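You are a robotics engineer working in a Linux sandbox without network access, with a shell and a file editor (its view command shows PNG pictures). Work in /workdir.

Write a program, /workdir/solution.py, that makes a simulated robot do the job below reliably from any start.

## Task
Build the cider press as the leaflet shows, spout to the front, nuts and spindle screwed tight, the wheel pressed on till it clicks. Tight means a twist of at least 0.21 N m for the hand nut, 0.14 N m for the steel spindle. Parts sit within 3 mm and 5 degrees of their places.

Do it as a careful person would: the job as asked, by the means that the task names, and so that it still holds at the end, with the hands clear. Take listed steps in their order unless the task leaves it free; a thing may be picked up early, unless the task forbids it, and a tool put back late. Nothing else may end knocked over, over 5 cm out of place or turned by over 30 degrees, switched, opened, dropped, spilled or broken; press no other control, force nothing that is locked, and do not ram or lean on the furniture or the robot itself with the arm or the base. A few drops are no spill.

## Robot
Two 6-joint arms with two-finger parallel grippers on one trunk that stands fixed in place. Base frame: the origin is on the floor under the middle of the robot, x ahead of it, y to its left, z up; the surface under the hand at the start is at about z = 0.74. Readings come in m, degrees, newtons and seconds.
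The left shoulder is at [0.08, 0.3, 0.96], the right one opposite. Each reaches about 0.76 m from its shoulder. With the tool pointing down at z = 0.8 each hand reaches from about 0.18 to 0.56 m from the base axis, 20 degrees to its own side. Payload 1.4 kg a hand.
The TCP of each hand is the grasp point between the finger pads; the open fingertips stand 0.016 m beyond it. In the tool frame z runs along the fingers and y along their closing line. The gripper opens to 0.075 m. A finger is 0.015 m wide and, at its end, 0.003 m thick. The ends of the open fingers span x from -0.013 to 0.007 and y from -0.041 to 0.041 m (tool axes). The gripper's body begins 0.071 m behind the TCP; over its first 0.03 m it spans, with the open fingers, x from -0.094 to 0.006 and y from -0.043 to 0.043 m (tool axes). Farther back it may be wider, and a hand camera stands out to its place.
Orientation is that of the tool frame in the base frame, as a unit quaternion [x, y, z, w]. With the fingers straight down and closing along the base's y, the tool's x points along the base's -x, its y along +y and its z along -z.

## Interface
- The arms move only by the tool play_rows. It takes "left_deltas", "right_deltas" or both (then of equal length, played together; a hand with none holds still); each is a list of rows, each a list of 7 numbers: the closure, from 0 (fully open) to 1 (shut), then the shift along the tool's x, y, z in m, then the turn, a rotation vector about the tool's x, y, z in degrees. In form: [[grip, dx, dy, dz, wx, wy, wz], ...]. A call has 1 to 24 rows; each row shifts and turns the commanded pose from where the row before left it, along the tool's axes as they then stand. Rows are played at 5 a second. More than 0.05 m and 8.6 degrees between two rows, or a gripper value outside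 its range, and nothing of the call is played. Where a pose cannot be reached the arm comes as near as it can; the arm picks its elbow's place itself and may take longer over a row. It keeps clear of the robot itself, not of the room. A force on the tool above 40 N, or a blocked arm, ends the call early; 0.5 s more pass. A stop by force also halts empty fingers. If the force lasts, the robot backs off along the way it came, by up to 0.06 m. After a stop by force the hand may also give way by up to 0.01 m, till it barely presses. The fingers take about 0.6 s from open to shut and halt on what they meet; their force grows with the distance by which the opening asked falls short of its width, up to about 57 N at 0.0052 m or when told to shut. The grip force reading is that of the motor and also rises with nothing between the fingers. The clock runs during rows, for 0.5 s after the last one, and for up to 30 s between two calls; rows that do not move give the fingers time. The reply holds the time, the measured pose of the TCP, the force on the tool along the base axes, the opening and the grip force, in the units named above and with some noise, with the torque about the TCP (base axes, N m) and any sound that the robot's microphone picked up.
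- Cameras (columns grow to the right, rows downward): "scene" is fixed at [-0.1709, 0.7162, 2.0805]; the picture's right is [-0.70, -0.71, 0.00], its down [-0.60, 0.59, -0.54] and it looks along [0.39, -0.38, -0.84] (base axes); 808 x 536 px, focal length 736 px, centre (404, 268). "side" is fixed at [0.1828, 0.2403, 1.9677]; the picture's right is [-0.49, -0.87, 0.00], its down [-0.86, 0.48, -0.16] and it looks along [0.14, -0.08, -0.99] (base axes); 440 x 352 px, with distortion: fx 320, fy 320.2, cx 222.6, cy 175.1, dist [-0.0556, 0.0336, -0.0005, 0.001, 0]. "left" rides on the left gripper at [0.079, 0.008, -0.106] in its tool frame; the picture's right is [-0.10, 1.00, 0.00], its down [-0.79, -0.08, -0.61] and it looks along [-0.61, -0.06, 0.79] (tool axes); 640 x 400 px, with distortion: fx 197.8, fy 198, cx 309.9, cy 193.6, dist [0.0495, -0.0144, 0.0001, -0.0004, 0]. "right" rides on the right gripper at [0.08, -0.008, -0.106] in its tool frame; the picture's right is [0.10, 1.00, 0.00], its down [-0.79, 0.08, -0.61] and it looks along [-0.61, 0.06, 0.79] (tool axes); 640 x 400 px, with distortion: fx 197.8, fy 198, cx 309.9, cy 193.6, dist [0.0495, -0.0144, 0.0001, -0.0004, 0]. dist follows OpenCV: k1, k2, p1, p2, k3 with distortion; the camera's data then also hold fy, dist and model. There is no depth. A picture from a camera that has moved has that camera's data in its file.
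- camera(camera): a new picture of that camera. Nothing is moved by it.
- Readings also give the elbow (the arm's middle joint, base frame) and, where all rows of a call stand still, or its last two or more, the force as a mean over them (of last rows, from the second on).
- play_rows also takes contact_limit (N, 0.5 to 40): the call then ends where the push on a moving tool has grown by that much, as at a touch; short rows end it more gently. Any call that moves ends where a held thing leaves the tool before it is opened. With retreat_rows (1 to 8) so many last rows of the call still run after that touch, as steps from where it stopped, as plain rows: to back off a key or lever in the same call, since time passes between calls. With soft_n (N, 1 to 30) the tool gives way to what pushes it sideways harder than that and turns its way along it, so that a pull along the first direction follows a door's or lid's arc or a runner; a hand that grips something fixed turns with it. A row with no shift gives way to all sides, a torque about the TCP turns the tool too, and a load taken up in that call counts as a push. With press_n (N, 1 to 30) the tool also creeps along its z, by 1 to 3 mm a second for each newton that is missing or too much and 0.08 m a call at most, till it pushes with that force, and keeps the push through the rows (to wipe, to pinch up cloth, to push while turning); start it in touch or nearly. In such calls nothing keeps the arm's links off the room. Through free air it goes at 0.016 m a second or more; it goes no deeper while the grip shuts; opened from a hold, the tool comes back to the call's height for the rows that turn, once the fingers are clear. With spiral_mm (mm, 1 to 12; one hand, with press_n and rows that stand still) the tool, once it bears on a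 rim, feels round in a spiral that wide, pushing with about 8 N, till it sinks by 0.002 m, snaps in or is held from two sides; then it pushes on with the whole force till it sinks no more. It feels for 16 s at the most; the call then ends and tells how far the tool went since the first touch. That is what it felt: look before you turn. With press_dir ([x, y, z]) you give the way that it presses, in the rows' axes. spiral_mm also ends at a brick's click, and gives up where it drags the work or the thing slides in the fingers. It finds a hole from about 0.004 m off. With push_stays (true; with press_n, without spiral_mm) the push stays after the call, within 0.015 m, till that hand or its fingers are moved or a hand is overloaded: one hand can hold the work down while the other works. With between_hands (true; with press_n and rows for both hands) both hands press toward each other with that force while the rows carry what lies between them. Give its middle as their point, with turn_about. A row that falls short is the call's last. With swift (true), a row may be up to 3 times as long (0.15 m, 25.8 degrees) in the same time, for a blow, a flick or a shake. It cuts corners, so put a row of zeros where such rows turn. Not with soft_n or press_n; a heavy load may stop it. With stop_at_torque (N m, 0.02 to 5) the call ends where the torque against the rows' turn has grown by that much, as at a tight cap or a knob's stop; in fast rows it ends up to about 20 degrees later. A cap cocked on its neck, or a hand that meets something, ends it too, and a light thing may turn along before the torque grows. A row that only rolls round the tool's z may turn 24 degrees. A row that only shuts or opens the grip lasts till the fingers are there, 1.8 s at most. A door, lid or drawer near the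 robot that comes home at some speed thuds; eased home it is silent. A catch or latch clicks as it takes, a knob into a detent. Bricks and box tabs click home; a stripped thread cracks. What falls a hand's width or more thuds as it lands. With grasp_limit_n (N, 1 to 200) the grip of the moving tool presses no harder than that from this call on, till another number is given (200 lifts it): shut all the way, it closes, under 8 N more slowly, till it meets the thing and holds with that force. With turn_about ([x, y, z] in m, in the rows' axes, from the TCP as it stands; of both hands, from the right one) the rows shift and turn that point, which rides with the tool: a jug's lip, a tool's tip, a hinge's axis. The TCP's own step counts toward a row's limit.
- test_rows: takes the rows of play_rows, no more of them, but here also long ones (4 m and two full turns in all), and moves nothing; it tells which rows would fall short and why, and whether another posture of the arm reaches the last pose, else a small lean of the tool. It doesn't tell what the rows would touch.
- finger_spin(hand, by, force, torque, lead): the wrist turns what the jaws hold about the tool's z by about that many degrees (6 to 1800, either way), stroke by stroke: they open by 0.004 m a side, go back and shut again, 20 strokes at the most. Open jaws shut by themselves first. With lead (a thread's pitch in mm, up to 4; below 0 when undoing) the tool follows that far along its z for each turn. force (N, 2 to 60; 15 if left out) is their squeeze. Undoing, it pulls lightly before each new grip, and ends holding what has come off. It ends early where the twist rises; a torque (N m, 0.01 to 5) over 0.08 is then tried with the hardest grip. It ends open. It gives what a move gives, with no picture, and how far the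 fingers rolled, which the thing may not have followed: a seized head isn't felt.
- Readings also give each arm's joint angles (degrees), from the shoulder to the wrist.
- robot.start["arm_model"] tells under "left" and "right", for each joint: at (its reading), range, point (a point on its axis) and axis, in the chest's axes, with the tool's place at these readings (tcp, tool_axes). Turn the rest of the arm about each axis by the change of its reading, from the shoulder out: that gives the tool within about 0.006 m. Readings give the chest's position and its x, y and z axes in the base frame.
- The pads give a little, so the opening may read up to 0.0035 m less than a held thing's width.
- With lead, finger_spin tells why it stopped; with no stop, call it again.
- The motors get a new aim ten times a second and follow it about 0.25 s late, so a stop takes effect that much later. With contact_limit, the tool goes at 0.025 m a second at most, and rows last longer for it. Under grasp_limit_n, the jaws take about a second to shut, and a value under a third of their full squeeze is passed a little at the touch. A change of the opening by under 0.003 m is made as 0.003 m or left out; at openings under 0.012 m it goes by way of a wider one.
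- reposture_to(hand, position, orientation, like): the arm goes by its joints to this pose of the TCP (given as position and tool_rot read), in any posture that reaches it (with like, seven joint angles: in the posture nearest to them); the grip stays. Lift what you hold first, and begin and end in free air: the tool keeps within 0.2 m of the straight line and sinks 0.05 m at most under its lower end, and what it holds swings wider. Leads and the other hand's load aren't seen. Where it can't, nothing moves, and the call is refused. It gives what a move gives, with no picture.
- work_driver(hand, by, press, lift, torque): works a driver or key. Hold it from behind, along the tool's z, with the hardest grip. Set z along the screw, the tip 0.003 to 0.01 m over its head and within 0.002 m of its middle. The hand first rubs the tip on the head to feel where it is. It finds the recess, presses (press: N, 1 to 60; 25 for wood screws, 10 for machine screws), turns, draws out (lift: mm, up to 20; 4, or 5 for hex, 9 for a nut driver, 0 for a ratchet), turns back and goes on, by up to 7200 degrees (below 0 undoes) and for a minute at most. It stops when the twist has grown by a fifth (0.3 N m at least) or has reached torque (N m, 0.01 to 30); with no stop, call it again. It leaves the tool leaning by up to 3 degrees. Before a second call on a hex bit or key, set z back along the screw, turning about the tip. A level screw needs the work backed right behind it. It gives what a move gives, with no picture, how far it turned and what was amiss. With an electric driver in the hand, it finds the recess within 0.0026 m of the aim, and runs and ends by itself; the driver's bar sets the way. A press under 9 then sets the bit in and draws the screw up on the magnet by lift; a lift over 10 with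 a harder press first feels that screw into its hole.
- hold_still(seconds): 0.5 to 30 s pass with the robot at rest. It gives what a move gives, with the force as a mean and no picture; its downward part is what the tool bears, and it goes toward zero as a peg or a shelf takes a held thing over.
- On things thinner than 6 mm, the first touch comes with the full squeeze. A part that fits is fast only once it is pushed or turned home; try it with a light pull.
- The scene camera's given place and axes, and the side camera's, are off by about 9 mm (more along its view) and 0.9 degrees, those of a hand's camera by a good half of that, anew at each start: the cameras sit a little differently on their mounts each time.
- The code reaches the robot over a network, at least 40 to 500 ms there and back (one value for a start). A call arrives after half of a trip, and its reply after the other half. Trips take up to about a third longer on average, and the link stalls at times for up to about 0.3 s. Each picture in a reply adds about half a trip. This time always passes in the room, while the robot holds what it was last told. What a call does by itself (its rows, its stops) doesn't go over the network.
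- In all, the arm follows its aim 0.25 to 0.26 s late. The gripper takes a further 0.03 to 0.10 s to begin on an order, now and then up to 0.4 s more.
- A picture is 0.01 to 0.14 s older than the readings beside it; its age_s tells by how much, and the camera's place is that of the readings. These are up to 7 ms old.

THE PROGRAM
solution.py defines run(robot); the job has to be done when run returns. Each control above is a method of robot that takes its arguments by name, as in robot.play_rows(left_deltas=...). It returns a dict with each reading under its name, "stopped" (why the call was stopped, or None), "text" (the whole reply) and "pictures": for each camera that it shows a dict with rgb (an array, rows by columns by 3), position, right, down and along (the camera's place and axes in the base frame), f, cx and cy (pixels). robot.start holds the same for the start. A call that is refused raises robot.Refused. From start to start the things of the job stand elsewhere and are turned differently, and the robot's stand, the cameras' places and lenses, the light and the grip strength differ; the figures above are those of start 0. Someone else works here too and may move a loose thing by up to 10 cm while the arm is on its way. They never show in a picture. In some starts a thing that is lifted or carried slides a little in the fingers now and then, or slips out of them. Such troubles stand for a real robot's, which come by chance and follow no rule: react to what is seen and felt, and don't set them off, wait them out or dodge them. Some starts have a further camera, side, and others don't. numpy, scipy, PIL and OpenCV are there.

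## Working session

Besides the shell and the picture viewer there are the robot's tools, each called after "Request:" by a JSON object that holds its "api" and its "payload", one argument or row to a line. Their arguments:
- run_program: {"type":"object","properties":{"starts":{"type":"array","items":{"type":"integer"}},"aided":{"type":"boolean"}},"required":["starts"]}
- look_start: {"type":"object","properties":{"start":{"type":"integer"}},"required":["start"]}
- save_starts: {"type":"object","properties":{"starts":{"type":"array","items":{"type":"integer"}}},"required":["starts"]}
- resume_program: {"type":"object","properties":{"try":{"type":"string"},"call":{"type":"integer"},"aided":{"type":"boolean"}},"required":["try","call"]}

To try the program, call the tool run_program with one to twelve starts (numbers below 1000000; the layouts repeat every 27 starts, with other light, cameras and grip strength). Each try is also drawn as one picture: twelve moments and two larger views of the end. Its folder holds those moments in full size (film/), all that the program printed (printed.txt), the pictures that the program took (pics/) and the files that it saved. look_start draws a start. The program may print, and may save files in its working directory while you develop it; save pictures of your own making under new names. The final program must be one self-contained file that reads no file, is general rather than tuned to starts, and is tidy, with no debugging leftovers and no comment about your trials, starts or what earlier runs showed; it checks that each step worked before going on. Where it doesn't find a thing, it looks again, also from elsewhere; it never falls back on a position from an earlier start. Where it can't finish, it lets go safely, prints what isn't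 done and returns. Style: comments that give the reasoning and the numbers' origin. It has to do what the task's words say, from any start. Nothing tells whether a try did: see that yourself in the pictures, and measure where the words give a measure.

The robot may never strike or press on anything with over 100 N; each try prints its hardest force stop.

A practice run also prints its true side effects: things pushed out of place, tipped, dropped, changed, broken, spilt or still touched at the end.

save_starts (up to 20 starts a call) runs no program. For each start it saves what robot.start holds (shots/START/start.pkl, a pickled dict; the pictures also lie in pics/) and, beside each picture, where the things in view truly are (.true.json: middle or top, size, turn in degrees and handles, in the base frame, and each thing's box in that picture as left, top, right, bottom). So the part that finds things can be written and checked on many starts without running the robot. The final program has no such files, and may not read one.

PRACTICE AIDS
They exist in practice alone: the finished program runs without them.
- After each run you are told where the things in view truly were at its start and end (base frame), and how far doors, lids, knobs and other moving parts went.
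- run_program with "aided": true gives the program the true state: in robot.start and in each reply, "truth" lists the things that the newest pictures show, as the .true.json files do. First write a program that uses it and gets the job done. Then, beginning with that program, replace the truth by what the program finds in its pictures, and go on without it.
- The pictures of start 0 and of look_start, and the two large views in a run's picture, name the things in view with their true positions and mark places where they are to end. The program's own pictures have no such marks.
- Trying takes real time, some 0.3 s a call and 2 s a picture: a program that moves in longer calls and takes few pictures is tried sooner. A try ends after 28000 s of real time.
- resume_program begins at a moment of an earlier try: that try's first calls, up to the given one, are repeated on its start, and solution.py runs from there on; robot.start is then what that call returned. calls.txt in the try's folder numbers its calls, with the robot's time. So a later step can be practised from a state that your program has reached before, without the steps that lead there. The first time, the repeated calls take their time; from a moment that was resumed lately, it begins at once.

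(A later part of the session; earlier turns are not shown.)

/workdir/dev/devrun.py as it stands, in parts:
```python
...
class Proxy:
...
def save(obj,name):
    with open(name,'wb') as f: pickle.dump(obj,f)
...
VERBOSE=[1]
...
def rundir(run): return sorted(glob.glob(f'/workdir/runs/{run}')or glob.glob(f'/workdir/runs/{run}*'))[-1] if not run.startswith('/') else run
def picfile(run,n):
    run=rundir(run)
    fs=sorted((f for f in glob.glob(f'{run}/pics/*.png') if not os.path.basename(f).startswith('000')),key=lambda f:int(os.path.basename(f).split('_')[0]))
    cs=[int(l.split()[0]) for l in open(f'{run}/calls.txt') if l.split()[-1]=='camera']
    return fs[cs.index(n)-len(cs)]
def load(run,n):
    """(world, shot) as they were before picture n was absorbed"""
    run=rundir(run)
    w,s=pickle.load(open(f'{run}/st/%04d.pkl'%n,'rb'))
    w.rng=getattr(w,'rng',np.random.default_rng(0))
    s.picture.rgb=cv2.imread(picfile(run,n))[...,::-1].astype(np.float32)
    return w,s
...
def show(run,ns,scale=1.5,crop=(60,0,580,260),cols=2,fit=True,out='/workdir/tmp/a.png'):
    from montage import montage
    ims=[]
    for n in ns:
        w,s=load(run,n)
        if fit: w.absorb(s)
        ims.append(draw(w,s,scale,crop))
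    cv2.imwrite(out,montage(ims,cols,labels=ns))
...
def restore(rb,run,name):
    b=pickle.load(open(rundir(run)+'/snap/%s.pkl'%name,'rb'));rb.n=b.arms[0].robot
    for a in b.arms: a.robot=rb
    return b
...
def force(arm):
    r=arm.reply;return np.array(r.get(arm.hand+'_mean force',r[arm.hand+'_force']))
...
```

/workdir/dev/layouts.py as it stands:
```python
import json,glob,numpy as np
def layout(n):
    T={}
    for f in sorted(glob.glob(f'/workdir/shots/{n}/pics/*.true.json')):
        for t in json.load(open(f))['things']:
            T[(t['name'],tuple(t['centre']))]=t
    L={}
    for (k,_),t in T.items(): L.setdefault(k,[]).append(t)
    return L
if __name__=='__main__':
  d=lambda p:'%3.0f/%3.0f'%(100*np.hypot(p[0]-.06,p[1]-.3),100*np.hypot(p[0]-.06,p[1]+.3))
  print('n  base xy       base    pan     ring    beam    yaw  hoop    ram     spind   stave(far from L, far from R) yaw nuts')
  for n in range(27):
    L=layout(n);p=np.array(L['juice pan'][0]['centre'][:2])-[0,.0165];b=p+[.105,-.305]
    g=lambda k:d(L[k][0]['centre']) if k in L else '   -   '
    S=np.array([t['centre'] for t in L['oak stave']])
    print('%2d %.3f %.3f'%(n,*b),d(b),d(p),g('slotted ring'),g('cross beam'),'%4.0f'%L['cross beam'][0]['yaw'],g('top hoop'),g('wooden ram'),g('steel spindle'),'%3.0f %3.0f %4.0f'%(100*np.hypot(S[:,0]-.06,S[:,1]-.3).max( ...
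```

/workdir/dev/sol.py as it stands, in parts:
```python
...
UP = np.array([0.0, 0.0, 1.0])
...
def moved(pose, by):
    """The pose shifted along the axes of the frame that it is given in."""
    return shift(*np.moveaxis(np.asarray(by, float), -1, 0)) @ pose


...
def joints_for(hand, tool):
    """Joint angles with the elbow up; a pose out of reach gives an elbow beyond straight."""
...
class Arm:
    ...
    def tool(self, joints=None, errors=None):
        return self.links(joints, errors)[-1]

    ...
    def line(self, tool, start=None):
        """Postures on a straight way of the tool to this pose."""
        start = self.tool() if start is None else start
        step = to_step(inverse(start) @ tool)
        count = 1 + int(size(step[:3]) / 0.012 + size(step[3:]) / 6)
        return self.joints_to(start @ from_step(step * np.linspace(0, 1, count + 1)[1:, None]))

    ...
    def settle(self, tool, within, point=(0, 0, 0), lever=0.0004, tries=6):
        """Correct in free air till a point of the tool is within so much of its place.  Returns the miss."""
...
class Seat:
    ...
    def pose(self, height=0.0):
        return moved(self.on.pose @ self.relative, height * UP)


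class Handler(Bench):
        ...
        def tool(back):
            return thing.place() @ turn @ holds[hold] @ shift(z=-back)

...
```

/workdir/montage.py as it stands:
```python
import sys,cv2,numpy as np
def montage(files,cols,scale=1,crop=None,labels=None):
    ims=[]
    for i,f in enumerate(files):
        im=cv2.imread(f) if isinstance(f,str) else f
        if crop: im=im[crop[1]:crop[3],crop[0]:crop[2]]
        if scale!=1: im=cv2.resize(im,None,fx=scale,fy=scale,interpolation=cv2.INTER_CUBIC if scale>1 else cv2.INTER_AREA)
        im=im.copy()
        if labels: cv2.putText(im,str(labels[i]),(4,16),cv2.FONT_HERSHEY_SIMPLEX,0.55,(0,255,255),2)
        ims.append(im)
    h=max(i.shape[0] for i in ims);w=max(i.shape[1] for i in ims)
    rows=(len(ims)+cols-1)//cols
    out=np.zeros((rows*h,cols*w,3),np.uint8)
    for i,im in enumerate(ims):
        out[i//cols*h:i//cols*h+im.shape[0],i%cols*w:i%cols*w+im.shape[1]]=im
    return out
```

Request:
{"api": "resume_program", "payload": {
  "try": "013_start0",
  "call": 46,
  "aided": true
}}

```text
start 0: the program ran to its end; ended at 245 s after 104 calls; force stops 0; side effects: none; picture: runs/014_start0/film.png
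truly, at the start (base frame, m): juice pan middle [0.39, 0.422, 0.752], turned -180.0 degrees; slotted ring middle [0.616, 0.355, 0.75], turned 120.0 degrees; oak stave middle [0.299, -0.105, 0.798], turned -90.0 degrees; oak stave middle [0.299, -0.159, 0.798], turned -90.0 degrees; oak stave middle [0.299, -0.213, 0.798], turned -90.0 degrees; oak stave middle [0.299, -0.267, 0.798], turned -90.0 degrees; oak stave middle [0.349, -0.105, 0.798], turned -90.0 degrees; oak stave middle [0.349, -0.159, 0.798], turned -90.0 degrees; oak stave middle [0.349, -0.213, 0.798], turned -90.0 degrees; oak stave middle [0.349, -0.267, 0.798], turned -90.0 degrees; top hoop middle [0.537, -0.157, 0.749], turned 26.0 degrees; wooden ram middle [0.461, -0.354, 0.798], turned 89.0 degrees; cross beam middle [0.311, 0.08, 0.751], turned -94.0 degrees; hand nut middle [0.329, 0.549, 0.749], turned -113.0 degrees; hand nut middle [0.392, 0.281, 0.749], turned -89.0 degrees; steel spindle middle [0.298, -0.366, 0.751], turned -77.0 degrees
truly, at the end (base frame, m): juice pan middle [0.48, 0.099, 0.774], turned -90.0 degrees; slotted ring middle [0.496, 0.098, 0.776], turned 90.0 degrees; oak stave middle [0.299, -0.105, 0.798], turned -90.0 degrees; oak stave middle [0.299, -0.159, 0.798], turned -90.0 degrees; oak stave middle [0.299, -0.213, 0.798], turned -90.0 degrees; oak stave middle [0.299, -0.267, 0.798], turned -90.0 degrees; oak stave middle [0.349, -0.105, 0.798], turned -90.0 degrees; oak stave middle [0.349, -0.159, 0.798], turned -90.0 degrees; oak stave middle [0.349, -0.213, 0.798], turned -90.0 degrees; oak stave middle [0.349, -0.267, 0.798], turned -90.0 degrees; top hoop middle [0.537, -0.157, 0.749], turned 26.0 degrees; wooden ram middle [0.461, -0.354,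 0.798], turned 89.0 degrees; cross beam middle [0.311, 0.08, 0.751], turned -94.0 degrees; hand nut middle [0.329, 0.549, 0.749], turned -113.0 degrees; hand nut middle [0.392, 0.278, 0.749], turned -89.0 degrees; steel spindle middle [0.298, -0.366, 0.751], turned -77.0 degrees
*78/294
held left w 0.0019 [5.3 -93.1 23.9 | 85.9 -145.8 -8.7] tilt 12 F [ 0.2 -0.5 -2.4] [-108.6 303.6 16.7 | -0.8 0.3 -90.9]
    carried 60 [-5.9 4.0 14.6 | 0.2 1.2 0.2] F [-0.7  1.1 -2. ] w1.9  
  #61 l cam 1.6mm 0.53° (0.2s) bas95/82 pan*74/297
  #68 l cam 1.0mm 0.16° (0.1s) bas96/83 pan*68/291
  #75 l cam 1.1mm 0.24° (0.2s) bas78/96 pan*65/296
  #82 l cam 1.2mm 0.16° (0.1s) bas93/92 pan*70/298
  #88 l cam 1.0mm 0.09° (0.1s) bas97/72 pan*68/296
    hover 94 [-0.9 0.3 9.3 | -0.3 0.5 0.2] F [ 0.3 -1.2 -2.7] w1.9  
== snap pan_hover call 94 t 160.6
    low 5 95 [1.8 -1.2 7.9 | -0.2 -0.2 -0.1] F [ 0.7  0.  -2.8] w1.9  
    low 0 96 [2.0 -0.6 4.3 | -0.2 -0.5 0.0] F [-2.   0.2 -1.5] w1.9  
    low -3 97 [1.8 -0.9 3.9 | -0.2 -0.5 -0.0] F [-1.   0.3 -0.7] w1.9  
    low -6 98 [2.0 -2.1 4.0 | -0.5 -0.5 -0.0] F [-1.4 -1.2  2.2] w1.9  
  #99 l cam 0.7mm 0.09° (0.2s) bas93/92 pan*63/299
    look 99 [1.6 -1.9 4.6 | -0.6 -0.5 -0.0] F [-1.4 -1.2  2.2] w1.9  
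  #102 l cam 2.2mm 0.22° (0.1s) bas84/173
    gone 102 [1.3 -1.0 1.6 | -0.2 0.1 0.1] F [-0.3  0.   0.7] w17.9  
[([480, 99, 774], -90.0)]
== snap pan call 102 t 172.3
  #104 l cam 3.8mm 0.18° (0.1s) bas68/123
  #109 l cam 0.4mm 0.10° (0.1s) bas66/130
  #112 l cam 3.5mm 0.22° (0.1s) bas70/127
  #121 l cam 0.7mm 0.03° (0.1s) bas66/131 rin*98/205
held left w 0.019 [9.0 60.4 22.1 | -57.8 -139.8 15.7] tilt 29 F [-0.4  1.1 -1.2] [116.2 256.3 17.9 | 0.3 0.8 30.1]
    carried 123 [2.6 -2.3 18.3 | -0.3 -0.3 -0.1] F [-0.1 -0.1 -1. ] w19.0  
  #124 l cam 0.4mm 0.20° (0.2s) bas91/89 bea42/69 rin*93/203
  #131 l cam 0.2mm 0.07° (0.2s) bas86/104 bea43/80 rin*68/199
  #135 l cam 1.4mm 0.29° (0.3s) bas68/111 rin*67/199
  #142 l cam 1.1mm 0.11° (0.2s) bas81/108 rin*68/199
    hover 142 [0.3 0.4 8.0 | -0.2 -0.1 -0.1] F [-0.4  0.3 -1.5] w19.0  
== snap ring_hover call 142 t 233.3
    low 3 143 [1.5 1.1 2.7 | 0.1 -0.3 0.3] F [-1.6  1.  -1.8] w19.0  
    low 0 144 [1.7 1.0 -0.3 | 0.2 -0.3 0.1] F [ 1.  -0.9 -1.1] w19.0  
    low -3 145 [2.2 0.6 -0.6 | 0.1 -0.4 0.1] F [-0.9 -0.2 -1.8] w19.0  
    low -6 146 [2.0 0.7 -0.8 | 0.1 -0.4 0.1] F [-1.   1.5  1.7] w19.0  
  #147 l cam 1.7mm 0.38° (0.2s) bas80/104 bea27/72 rin*67/168
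    look 147 [0.3 -1.1 0.1 | -0.1 -0.5 -0.2] F [-1.   1.5  1.7] w19.0  
  #150 l cam 2.9mm 0.46° (0.2s) bas74/148
    gone 150 [0.3 -1.6 -0.1 | 0.0 -0.5 -0.1] F [ 1.3 -0.1  0. ] w30.1  
[([496, 98, 776], 90.0)]
== snap ring call 150 t 244.8
time 160.1943118572235 wait 154.02299094200134 robot 244.8
```

```bash
cd /workdir/dev; head -8 ../runs/014_start0/printed.txt; cat > t10.py <<'E'
from devrun import *
VERBOSE[0]=2
show('014_start0',[68,99,102,112,142,150],1.6,(80,0,560,290),2)
E
python t10.py
```

```text
  #48 l cam 3.5mm 0.68° (0.2s) bas87/144
  #52 l cam 0.3mm 0.08° (0.1s) bas87/108
  #54 l cam 0.3mm 0.09° (0.1s) bas87/102
  #58 l cam 0.5mm 0.10° (0.2s) bas87/96 pan*78/294
held left w 0.0019 [5.3 -93.1 23.9 | 85.9 -145.8 -8.7] tilt 12 F [ 0.2 -0.5 -2.4] [-108.6 303.6 16.7 | -0.8 0.3 -90.9]
    carried 60 [-5.9 4.0 14.6 | 0.2 1.2 0.2] F [-0.7  1.1 -2. ] w1.9  
  #61 l cam 1.6mm 0.53° (0.2s) bas95/82 pan*74/297
  #68 l cam 1.0mm 0.16° (0.1s) bas96/83 pan*68/291
  #68 l cam 1.0mm 0.16° (0.3s) bas96/83 bea95/100 nut81/37 pan*68/291
  #99 l cam 0.7mm 0.09° (0.3s) bas93/92 bea92/101 nut77/27 pan*63/299
  #102 l cam 2.2mm 0.22° (0.3s) bas84/173 bea92/102 nut82/34 pan72/305
  #112 l cam 3.5mm 0.22° (0.2s) bas70/127 rin99/210 pan70/120
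  #142 l cam 1.1mm 0.11° (0.4s) bas81/108 rac92/106 sta100/31 sta89/38 sta80/55 sta81/96 sta88/92 bea63/79 hoo96/98 rin*68/199 ram96/66 cup96/26 pan44/283 spi50/8
  #150 l cam 2.9mm 0.46° (0.4s) bas74/148 rac100/115 sta100/34 sta80/15 sta92/77 sta61/18 sta83/56 sta84/92 sta95/41 bea90/103 hoo98/111 rin65/132 ram100/73 cup100/23 pan65/135 spi78/14
```

View /workdir/tmp/a.png

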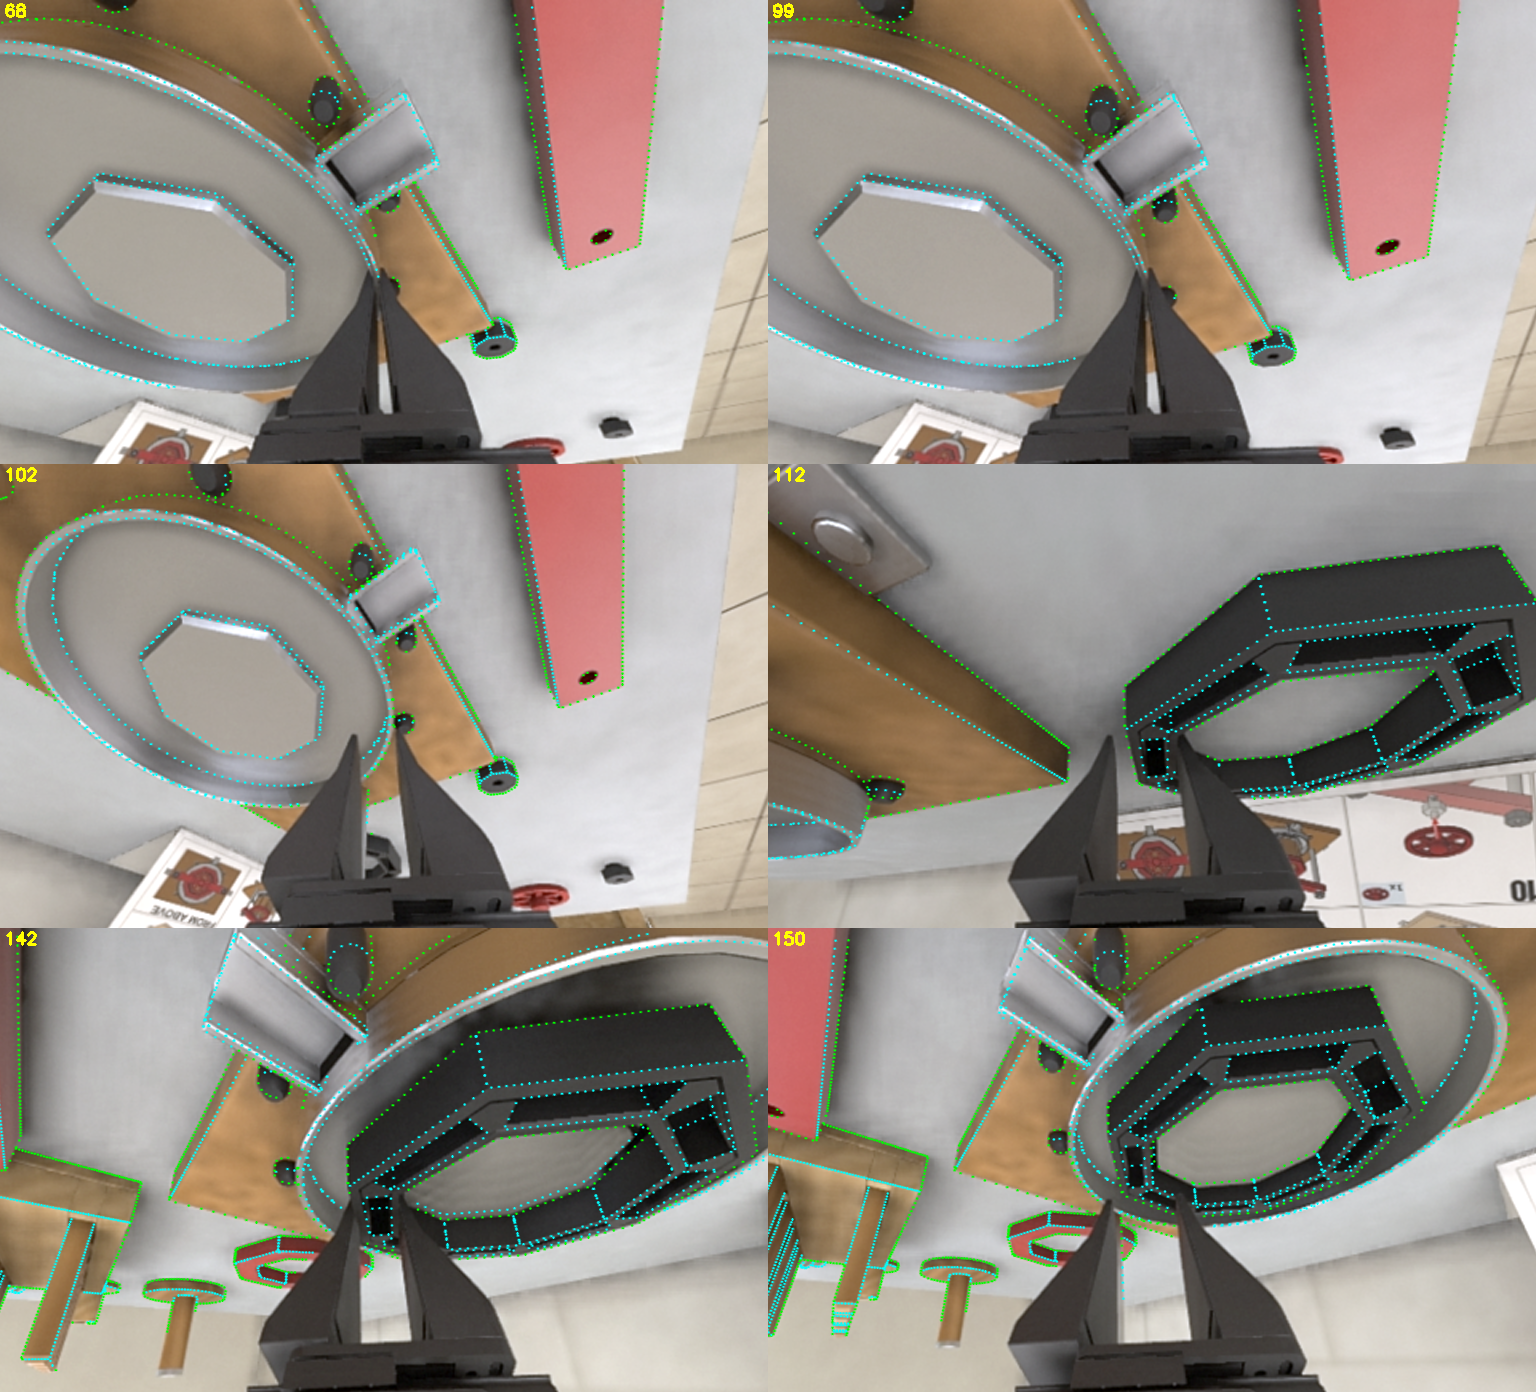

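```bash
cd /workdir/dev; cat > t10.py <<'E'
from devrun import *
from montage import montage
ims=[]
for n,c in ((68,(250,20,370,140)),(68,(360,120,480,240)),(112,(200,120,320,240)),(142,(240,0,360,120)),(142,(440,60,560,180)),(150,(80,100,200,220))):
    im=cv2.imread(picfile('014_start0',n))[c[1]:c[3],c[0]:c[2]];ims.append(cv2.resize((255*(im/255)**.6).astype(np.uint8),None,fx=4,fy=4,interpolation=cv2.INTER_CUBIC))
cv2.imwrite('../tmp/a.png',montage(ims,3))
from layouts import layout
for k,v in layout(0).items(): print(k,v[0]['size'],v[0]['centre'],[x for x in v[0] if x not in('name','size','centre')])
E
python t10.py
```

```text
juice pan [0.19, 0.223, 0.024] [0.39, 0.422, 0.752] ['yaw', 'tilt', 'foot_top_z', 'box']
slotted ring [0.141, 0.141, 0.02] [0.616, 0.355, 0.75] ['yaw', 'tilt', 'foot_top_z', 'box']
oak stave [0.04, 0.01, 0.1] [0.299, -0.105, 0.798] ['yaw', 'tilt', 'foot_top_z', 'box']
top hoop [0.143, 0.143, 0.018] [0.537, -0.157, 0.749] ['yaw', 'tilt', 'foot_top_z', 'box']
wooden ram [0.098, 0.098, 0.116] [0.461, -0.354, 0.798] ['yaw', 'tilt', 'foot_top_z', 'box']
cross beam [0.276, 0.032, 0.022] [0.311, 0.08, 0.751] ['yaw', 'tilt', 'foot_top_z', 'box']
hand nut [0.032, 0.032, 0.019] [0.329, 0.549, 0.749] ['yaw', 'tilt', 'foot_top_z', 'box']
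steel spindle [0.026, 0.03, 0.079] [0.298, -0.366, 0.751] ['yaw', 'tilt', 'foot_top_z', 'box']
```

View /workdir/tmp/a.png

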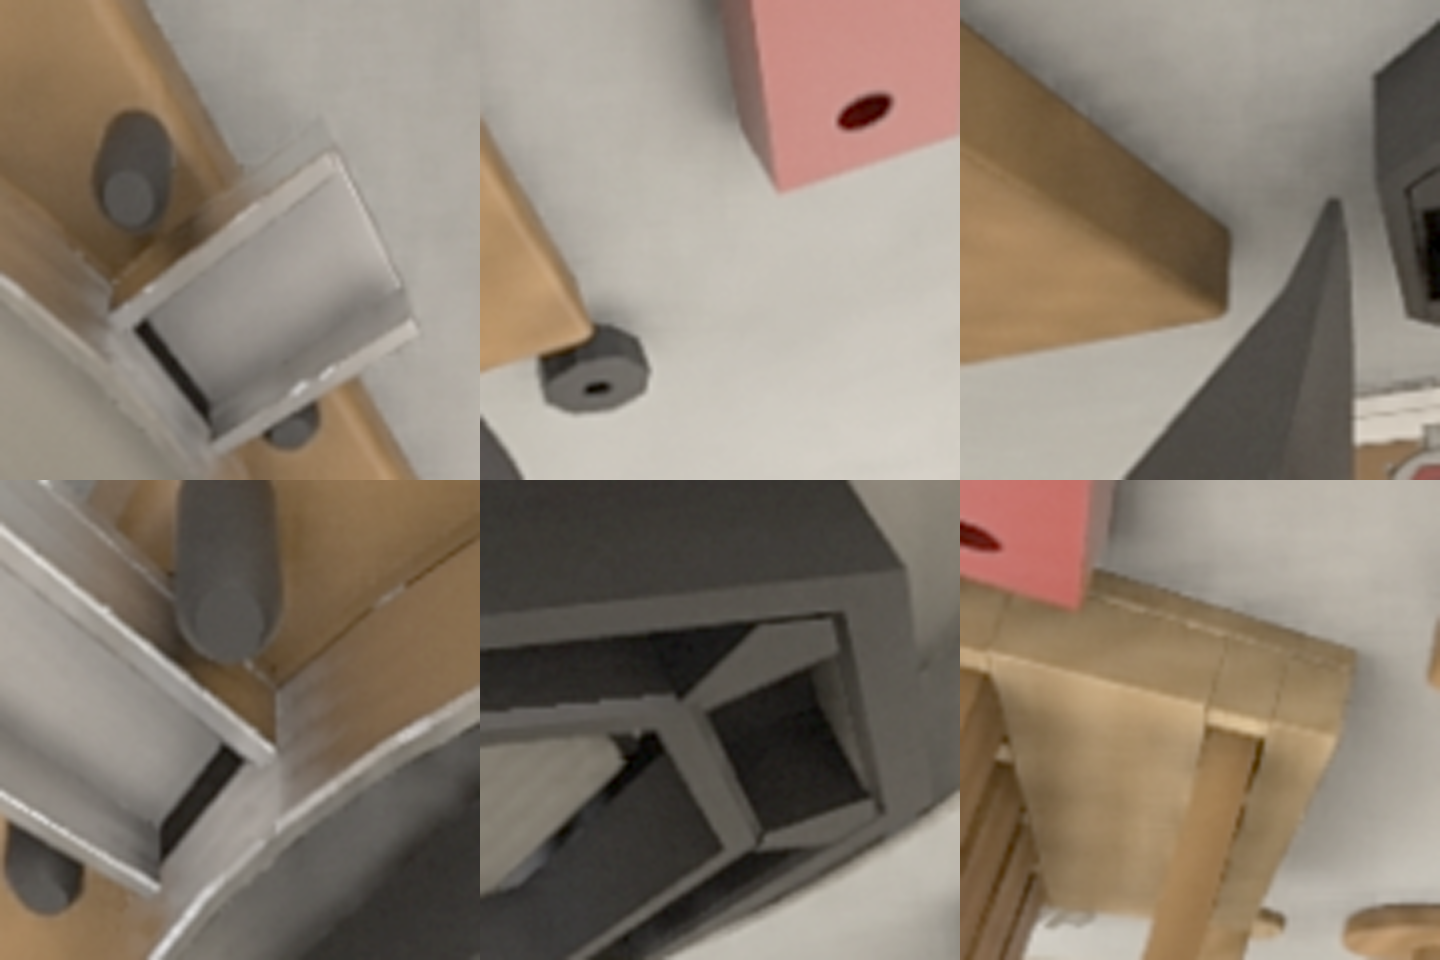

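```bash
cd /workdir/dev; cat >> devrun.py <<'E'
FOLLOW=[]
_follow=Arm.follow
def follow(self,stops,*a,**k):
    if not isinstance(self.robot,Proxy): return _follow(self,stops,*a,**k)
    j0=self.joints.copy();m0=joints_for(self.hand,self.read);lead={w:v.copy() for w,v in self.lead.items()}
    try: return _follow(self,stops,*a,**k)
    finally:
        FOLLOW.append(dict(n=self.robot.n,hand=self.hand,j0=j0,m0=m0,goal=np.array(stops[-1]),j1=self.joints.copy(),m1=joints_for(self.hand,self.read),lead=lead,a=a,k=k,stops=len(stops),held=self.held and self.held.kind.name,F=force(self)))
        if len(FOLLOW)%10==0: save(FOLLOW,'follow.pkl')
Arm.follow=follow
E
cat > /workdir/solution.py <<'E'
import sys; sys.path.insert(0,'/workdir/dev')
from devrun import *
def run(robot):
    t=time.time();rb=Proxy(robot);b=restore(rb,'014_start0','pan_hover');arm=b.arms[0];rng=np.random.default_rng(1)
    th=arm.held;foot=th.pose[:3,3];T=moved(arm.tool(),UP*.012);arm.follow(arm.line(T),.3)
    for k in range(8):
        g=moved(T,rng.normal(0,.0015,3));arm.settle(g,.0003,foot)
    save(FOLLOW,'follow.pkl')
E
```

```text
(no output)
```

Request:
{"api": "resume_program", "payload": {
  "try": "014_start0",
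  "call": 94
}}

```text
start 0: the program ran to its end; ended at 222 s after 42 calls; force stops 0; side effects: cp pan is still touched; picture: runs/015_start0/film.png
truly, at the start (base frame, m): juice pan middle [0.39, 0.422, 0.752], turned -180.0 degrees; slotted ring middle [0.616, 0.355, 0.75], turned 120.0 degrees; oak stave middle [0.299, -0.105, 0.798], turned -90.0 degrees; oak stave middle [0.299, -0.159, 0.798], turned -90.0 degrees; oak stave middle [0.299, -0.213, 0.798], turned -90.0 degrees; oak stave middle [0.299, -0.267, 0.798], turned -90.0 degrees; oak stave middle [0.349, -0.105, 0.798], turned -90.0 degrees; oak stave middle [0.349, -0.159, 0.798], turned -90.0 degrees; oak stave middle [0.349, -0.213, 0.798], turned -90.0 degrees; oak stave middle [0.349, -0.267, 0.798], turned -90.0 degrees; top hoop middle [0.537, -0.157, 0.749], turned 26.0 degrees; wooden ram middle [0.461, -0.354, 0.798], turned 89.0 degrees; cross beam middle [0.311, 0.08, 0.751], turned -94.0 degrees; hand nut middle [0.329, 0.549, 0.749], turned -113.0 degrees; hand nut middle [0.392, 0.281, 0.749], turned -89.0 degrees; steel spindle middle [0.298, -0.366, 0.751], turned -77.0 degrees
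truly, at the end (base frame, m): juice pan middle [0.478, 0.105, 0.792], turned -90.0 degrees; slotted ring middle [0.616, 0.355, 0.75], turned 120.0 degrees; oak stave middle [0.299, -0.105, 0.798], turned -90.0 degrees; oak stave middle [0.299, -0.159, 0.798], turned -90.0 degrees; oak stave middle [0.299, -0.213, 0.798], turned -90.0 degrees; oak stave middle [0.299, -0.267, 0.798], turned -90.0 degrees; oak stave middle [0.349, -0.105, 0.798], turned -90.0 degrees; oak stave middle [0.349, -0.159, 0.798], turned -90.0 degrees; oak stave middle [0.349, -0.213, 0.798], turned -90.0 degrees; oak stave middle [0.349, -0.267, 0.798], turned -90.0 degrees; top hoop middle [0.537, -0.157, 0.749], turned 26.0 degrees; wooden ram middle [0.461, -0.354, 0.798], turned 89.0 degrees; cross beam middle [0.311, 0.08, 0.751], turned -94.0 degrees; hand nut middle [0.329, 0.549, 0.749], turned -113.0 degrees; hand nut middle [0.392, 0.278, 0.749], turned -89.0 degrees; steel spindle middle [0.298, -0.366, 0.751], turned -77.0 degrees
```

```bash
cd /workdir/dev; cat > fl.py <<'E'
from devrun import *
F=pickle.load(open(rundir(sys.argv[1])+'/follow.pkl','rb'))
f=lambda v:' '.join('%5.2f'%x if abs(x)>.004 else '    .' for x in v)
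for r in F[int(sys.argv[2]):int(sys.argv[3])]:
    d=r['goal']-r['j0'];L=np.where(d>0,r['lead'][1],r['lead'][-1])*(np.abs(d)>.004)
    print(r['n'],'want',f(d),'| miss',f(r['j1']-r['goal']),'| lead',f(L))
E
python fl.py 015 0 45
```

```text
95 want  0.01 -1.35 -0.93  2.28     .  0.01 | miss -0.01 -0.18 -0.17  0.47     .  0.03 | lead  1.08 -2.11 -1.49  0.64     .  0.82
96 want  0.18  0.26 -0.18     .     .     . | miss  0.28 -0.22  0.19     .     .     . | lead  1.08  1.01 -1.31     .     .     .
97 want -0.28  0.22 -0.19     .     .     . | miss -0.21 -0.11  0.08  0.08     . -0.02 | lead -0.97  1.30 -1.57     .     .     .
98 want  0.21  0.14 -0.14     .     .     . | miss  0.06  0.43 -0.18 -0.04     .     . | lead  0.80  1.49 -1.65     .     .     .
99 want -0.06 -0.45  0.21     .     .     . | miss -0.04  0.15 -0.23     .     .     . | lead -0.75 -1.93  0.02     .     .     .
100 want  0.04 -0.15  0.23     .     .     . | miss -0.04  0.03  0.03     .     . -0.06 | lead  0.74 -2.08  0.32     .     .     .
101 want  0.03 -0.04 -0.02     .     .     . | miss  0.02 -0.21 -0.05     .     .  0.01 | lead  0.85 -2.11 -1.47     .     .     .
102 want -0.11 -0.40  1.12 -0.69     .     . | miss  0.11  0.08  0.14 -0.15     .  0.13 | lead -0.71 -1.89  0.29 -1.66     .     .
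103 want -0.09 -0.13 -0.04     .     .     . | miss  0.07     . -0.02     .  0.02     . | lead -0.89 -1.97 -1.42     .     .     .
104 want -0.06     .  0.02     .     .     . | miss     . -0.01  0.04     .     . -0.01 | lead -1.03     .  0.15     .     .     .
105 want     .  0.20 -0.31     .     .     . | miss     . -0.18  0.28     .     .     . | lead     .  1.05 -1.40     .     .     .
106 want     .  0.18 -0.28     .     .     . | miss     .     . -0.13  0.17     .     . | lead     .  1.31 -1.74     .     .     .
107 want -0.04  0.22 -0.30     .     .     . | miss -0.04 -0.01  0.18 -0.02     . -0.08 | lead -1.04  1.31 -1.61     .     .     .
108 want  0.03     . -0.15     .     .     . | miss -0.03 -0.08 -0.00 -0.13     .     . | lead  0.84     . -1.87     .     .     .
109 want  0.03  0.03  0.11     .     .     . | miss     .  0.27 -0.24     .     .  0.00 | lead  0.94  1.33  0.10     .     .     .
110 want     . -0.27  0.24     .     .     . | miss  0.01  0.19 -0.10 -0.01     .  0.01 | lead     . -1.98  0.34     .     .     .
111 want     . -0.19  0.11     .     .     . | miss  0.03  0.16 -0.11     .     . -0.01 | lead     . -2.23  0.44     .     .     .
112 want -0.04 -0.16  0.11     .     .     . | miss -0.26 -0.17 -0.06  0.04     . -0.04 | lead -0.99 -2.46  0.62     .     .     .
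113 want  0.15  0.28  0.18     .     .     . | miss  0.04 -0.29  0.72 -0.02     .     . | lead  0.94  1.06  0.75     .     .     .
114 want -0.04  0.28 -0.70     .     .     . | miss  0.04 -0.10  0.15  0.12     .     . | lead -0.73  1.41 -1.86     .     .     .
115 want -0.04  0.15 -0.24     .     .     . | miss  0.02  0.41 -0.60  0.04     .  0.01 | lead -0.85  1.52 -2.01     .     .     .
116 want -0.02 -0.40  0.56     .     .     . | miss -0.06 -0.35  0.13 -0.15     .  0.05 | lead -0.94 -2.29  0.05     .     .     .
117 want  0.07  0.30 -0.02     .     .     . | miss  0.18 -0.07 -0.14  0.08     .     . | lead  0.89  1.11 -1.42     .     .     .
118 want -0.18  0.10  0.07     .     .     . | miss  0.14 -0.13  0.04 -0.02  0.06     . | lead -0.88  1.17 -0.08     .     .     .
119 want  0.02  0.32 -0.36     .     .     . | miss -0.00  0.04  0.28     .     .     . | lead  0.71  1.37 -1.28     .     .     .
120 want     . -0.04 -0.28     .     .     . | miss     .  0.02  0.08     .     .     . | lead     . -1.93 -1.63     .     .     .
121 want     . -0.02 -0.08     .     .     . | miss     .     . -0.07     .     .     . | lead     . -1.95 -1.71     .     .     .
122 want     .     .  0.07     .     .     . | miss     . -0.01 -0.05     .     .     . | lead     .     . -0.13     .     .     .
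123 want     .     .  0.06     .     .     . | miss     .     . -0.06     .     .     . | lead     .     .     .     .     .     .
124 want     .     .  0.06     .     .     . | miss     . -0.02 -0.03 -0.01     .     . | lead     .     .  0.13     .     .     .
125 want -0.14 -0.30  0.42     .     .     . | miss -0.16  0.20 -0.18     .     .     . | lead -1.09 -1.95  0.22     .     .     .
126 want  0.16 -0.20  0.18     .     .     . | miss -0.07  0.01 -0.07 -0.04     .     . | lead  0.72 -2.22  0.40     .     .     .
127 want  0.07 -0.03  0.11     .     .     . | miss     . -0.12  0.23     .     .     . | lead  0.78 -2.23  0.47     .     .     .
128 want     .  0.12 -0.23     .     .     . | miss     . -0.08  0.19     .     .     . | lead     .  1.34 -1.64     .     .     .
129 want     .  0.08 -0.19     .     .     . | miss     .  0.13 -0.02 -0.04     .     . | lead     .  1.48 -1.89     .     .     .
130 want     . -0.15  0.06     .     .     . | miss  0.02 -0.27  0.44     .     .     . | lead     . -2.11  0.24     .     .     .
131 want  0.28 -0.04 -0.26     .     .     . | miss  0.06  0.08 -0.34  0.01     .     . | lead  0.79 -1.85 -1.87     .     .     .
132 want -0.06 -0.08  0.34     .     .     . | miss -0.19 -0.16     .     .     .     . | lead -0.93 -1.93 -0.20     .     .     .
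133 want  0.19  0.16     .     .     .     . | miss -0.07 -0.03 -0.22  0.10     .     . | lead  0.72  1.35     .     .     .     .
134 want  0.07  0.06  0.14     .     .     . | miss -0.04 -0.07 -0.10     .     .     . | lead  0.79  1.38 -0.19     .     .     .
135 want  0.04  0.07  0.10     .     .     . | miss     .  0.25  0.02 -0.03     .     . | lead  0.90  1.52 -0.03     .     .     .
136 want     . -0.26     .     .     .     . | miss     .  0.26 -0.08     .     .     . | lead     . -1.77     .     .     .     .
```

```bash
cd /workdir; ls; ls dev dev/src runs; wc -l dev/src/*.py
```

```text
__pycache__
dev
montage.py
pics
runs
shots
solution.py
start0
tmp
dev:
__pycache__
ba.py
ba0.pkl
ba1.pkl
ba2.pkl
ba3.pkl
build.py
cal0.pkl
devrun.py
errm.py
fl.py
ideal.py
k0.py
layouts.py
lib0.py
shapes0.py
sol.py
sol0.py
src
t1.py
t10.py
t11.py
t12.py
t13.py
t2.py
t3.py
t4.py
t5.py
t6.py
t7.py
t8.py
t9.py

dev/src:
10_geometry.py
20_robot.py
30_parts.py
40_vision.py
50_arm.py
60_world.py
65_search.py
70_routes.py
75_holds.py
80_survey.py
85_handling.py

runs:
003_start10
004_start11
004_start16
005_start0
006_start0
007_start0
007_start8
008_start0
009_start0
010_start0
010_start13
011_start0
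011_start13
012_start0
013_start0
014_start0
015_start0
  229 dev/src/10_geometry.py
  113 dev/src/20_robot.py
   97 dev/src/30_parts.py
  232 dev/src/40_vision.py
  179 dev/src/50_arm.py
  191 dev/src/60_world.py
  103 dev/src/65_search.py
  119 dev/src/70_routes.py
   58 dev/src/75_holds.py
   94 dev/src/80_survey.py
  103 dev/src/85_handling.py
 1518 total
```

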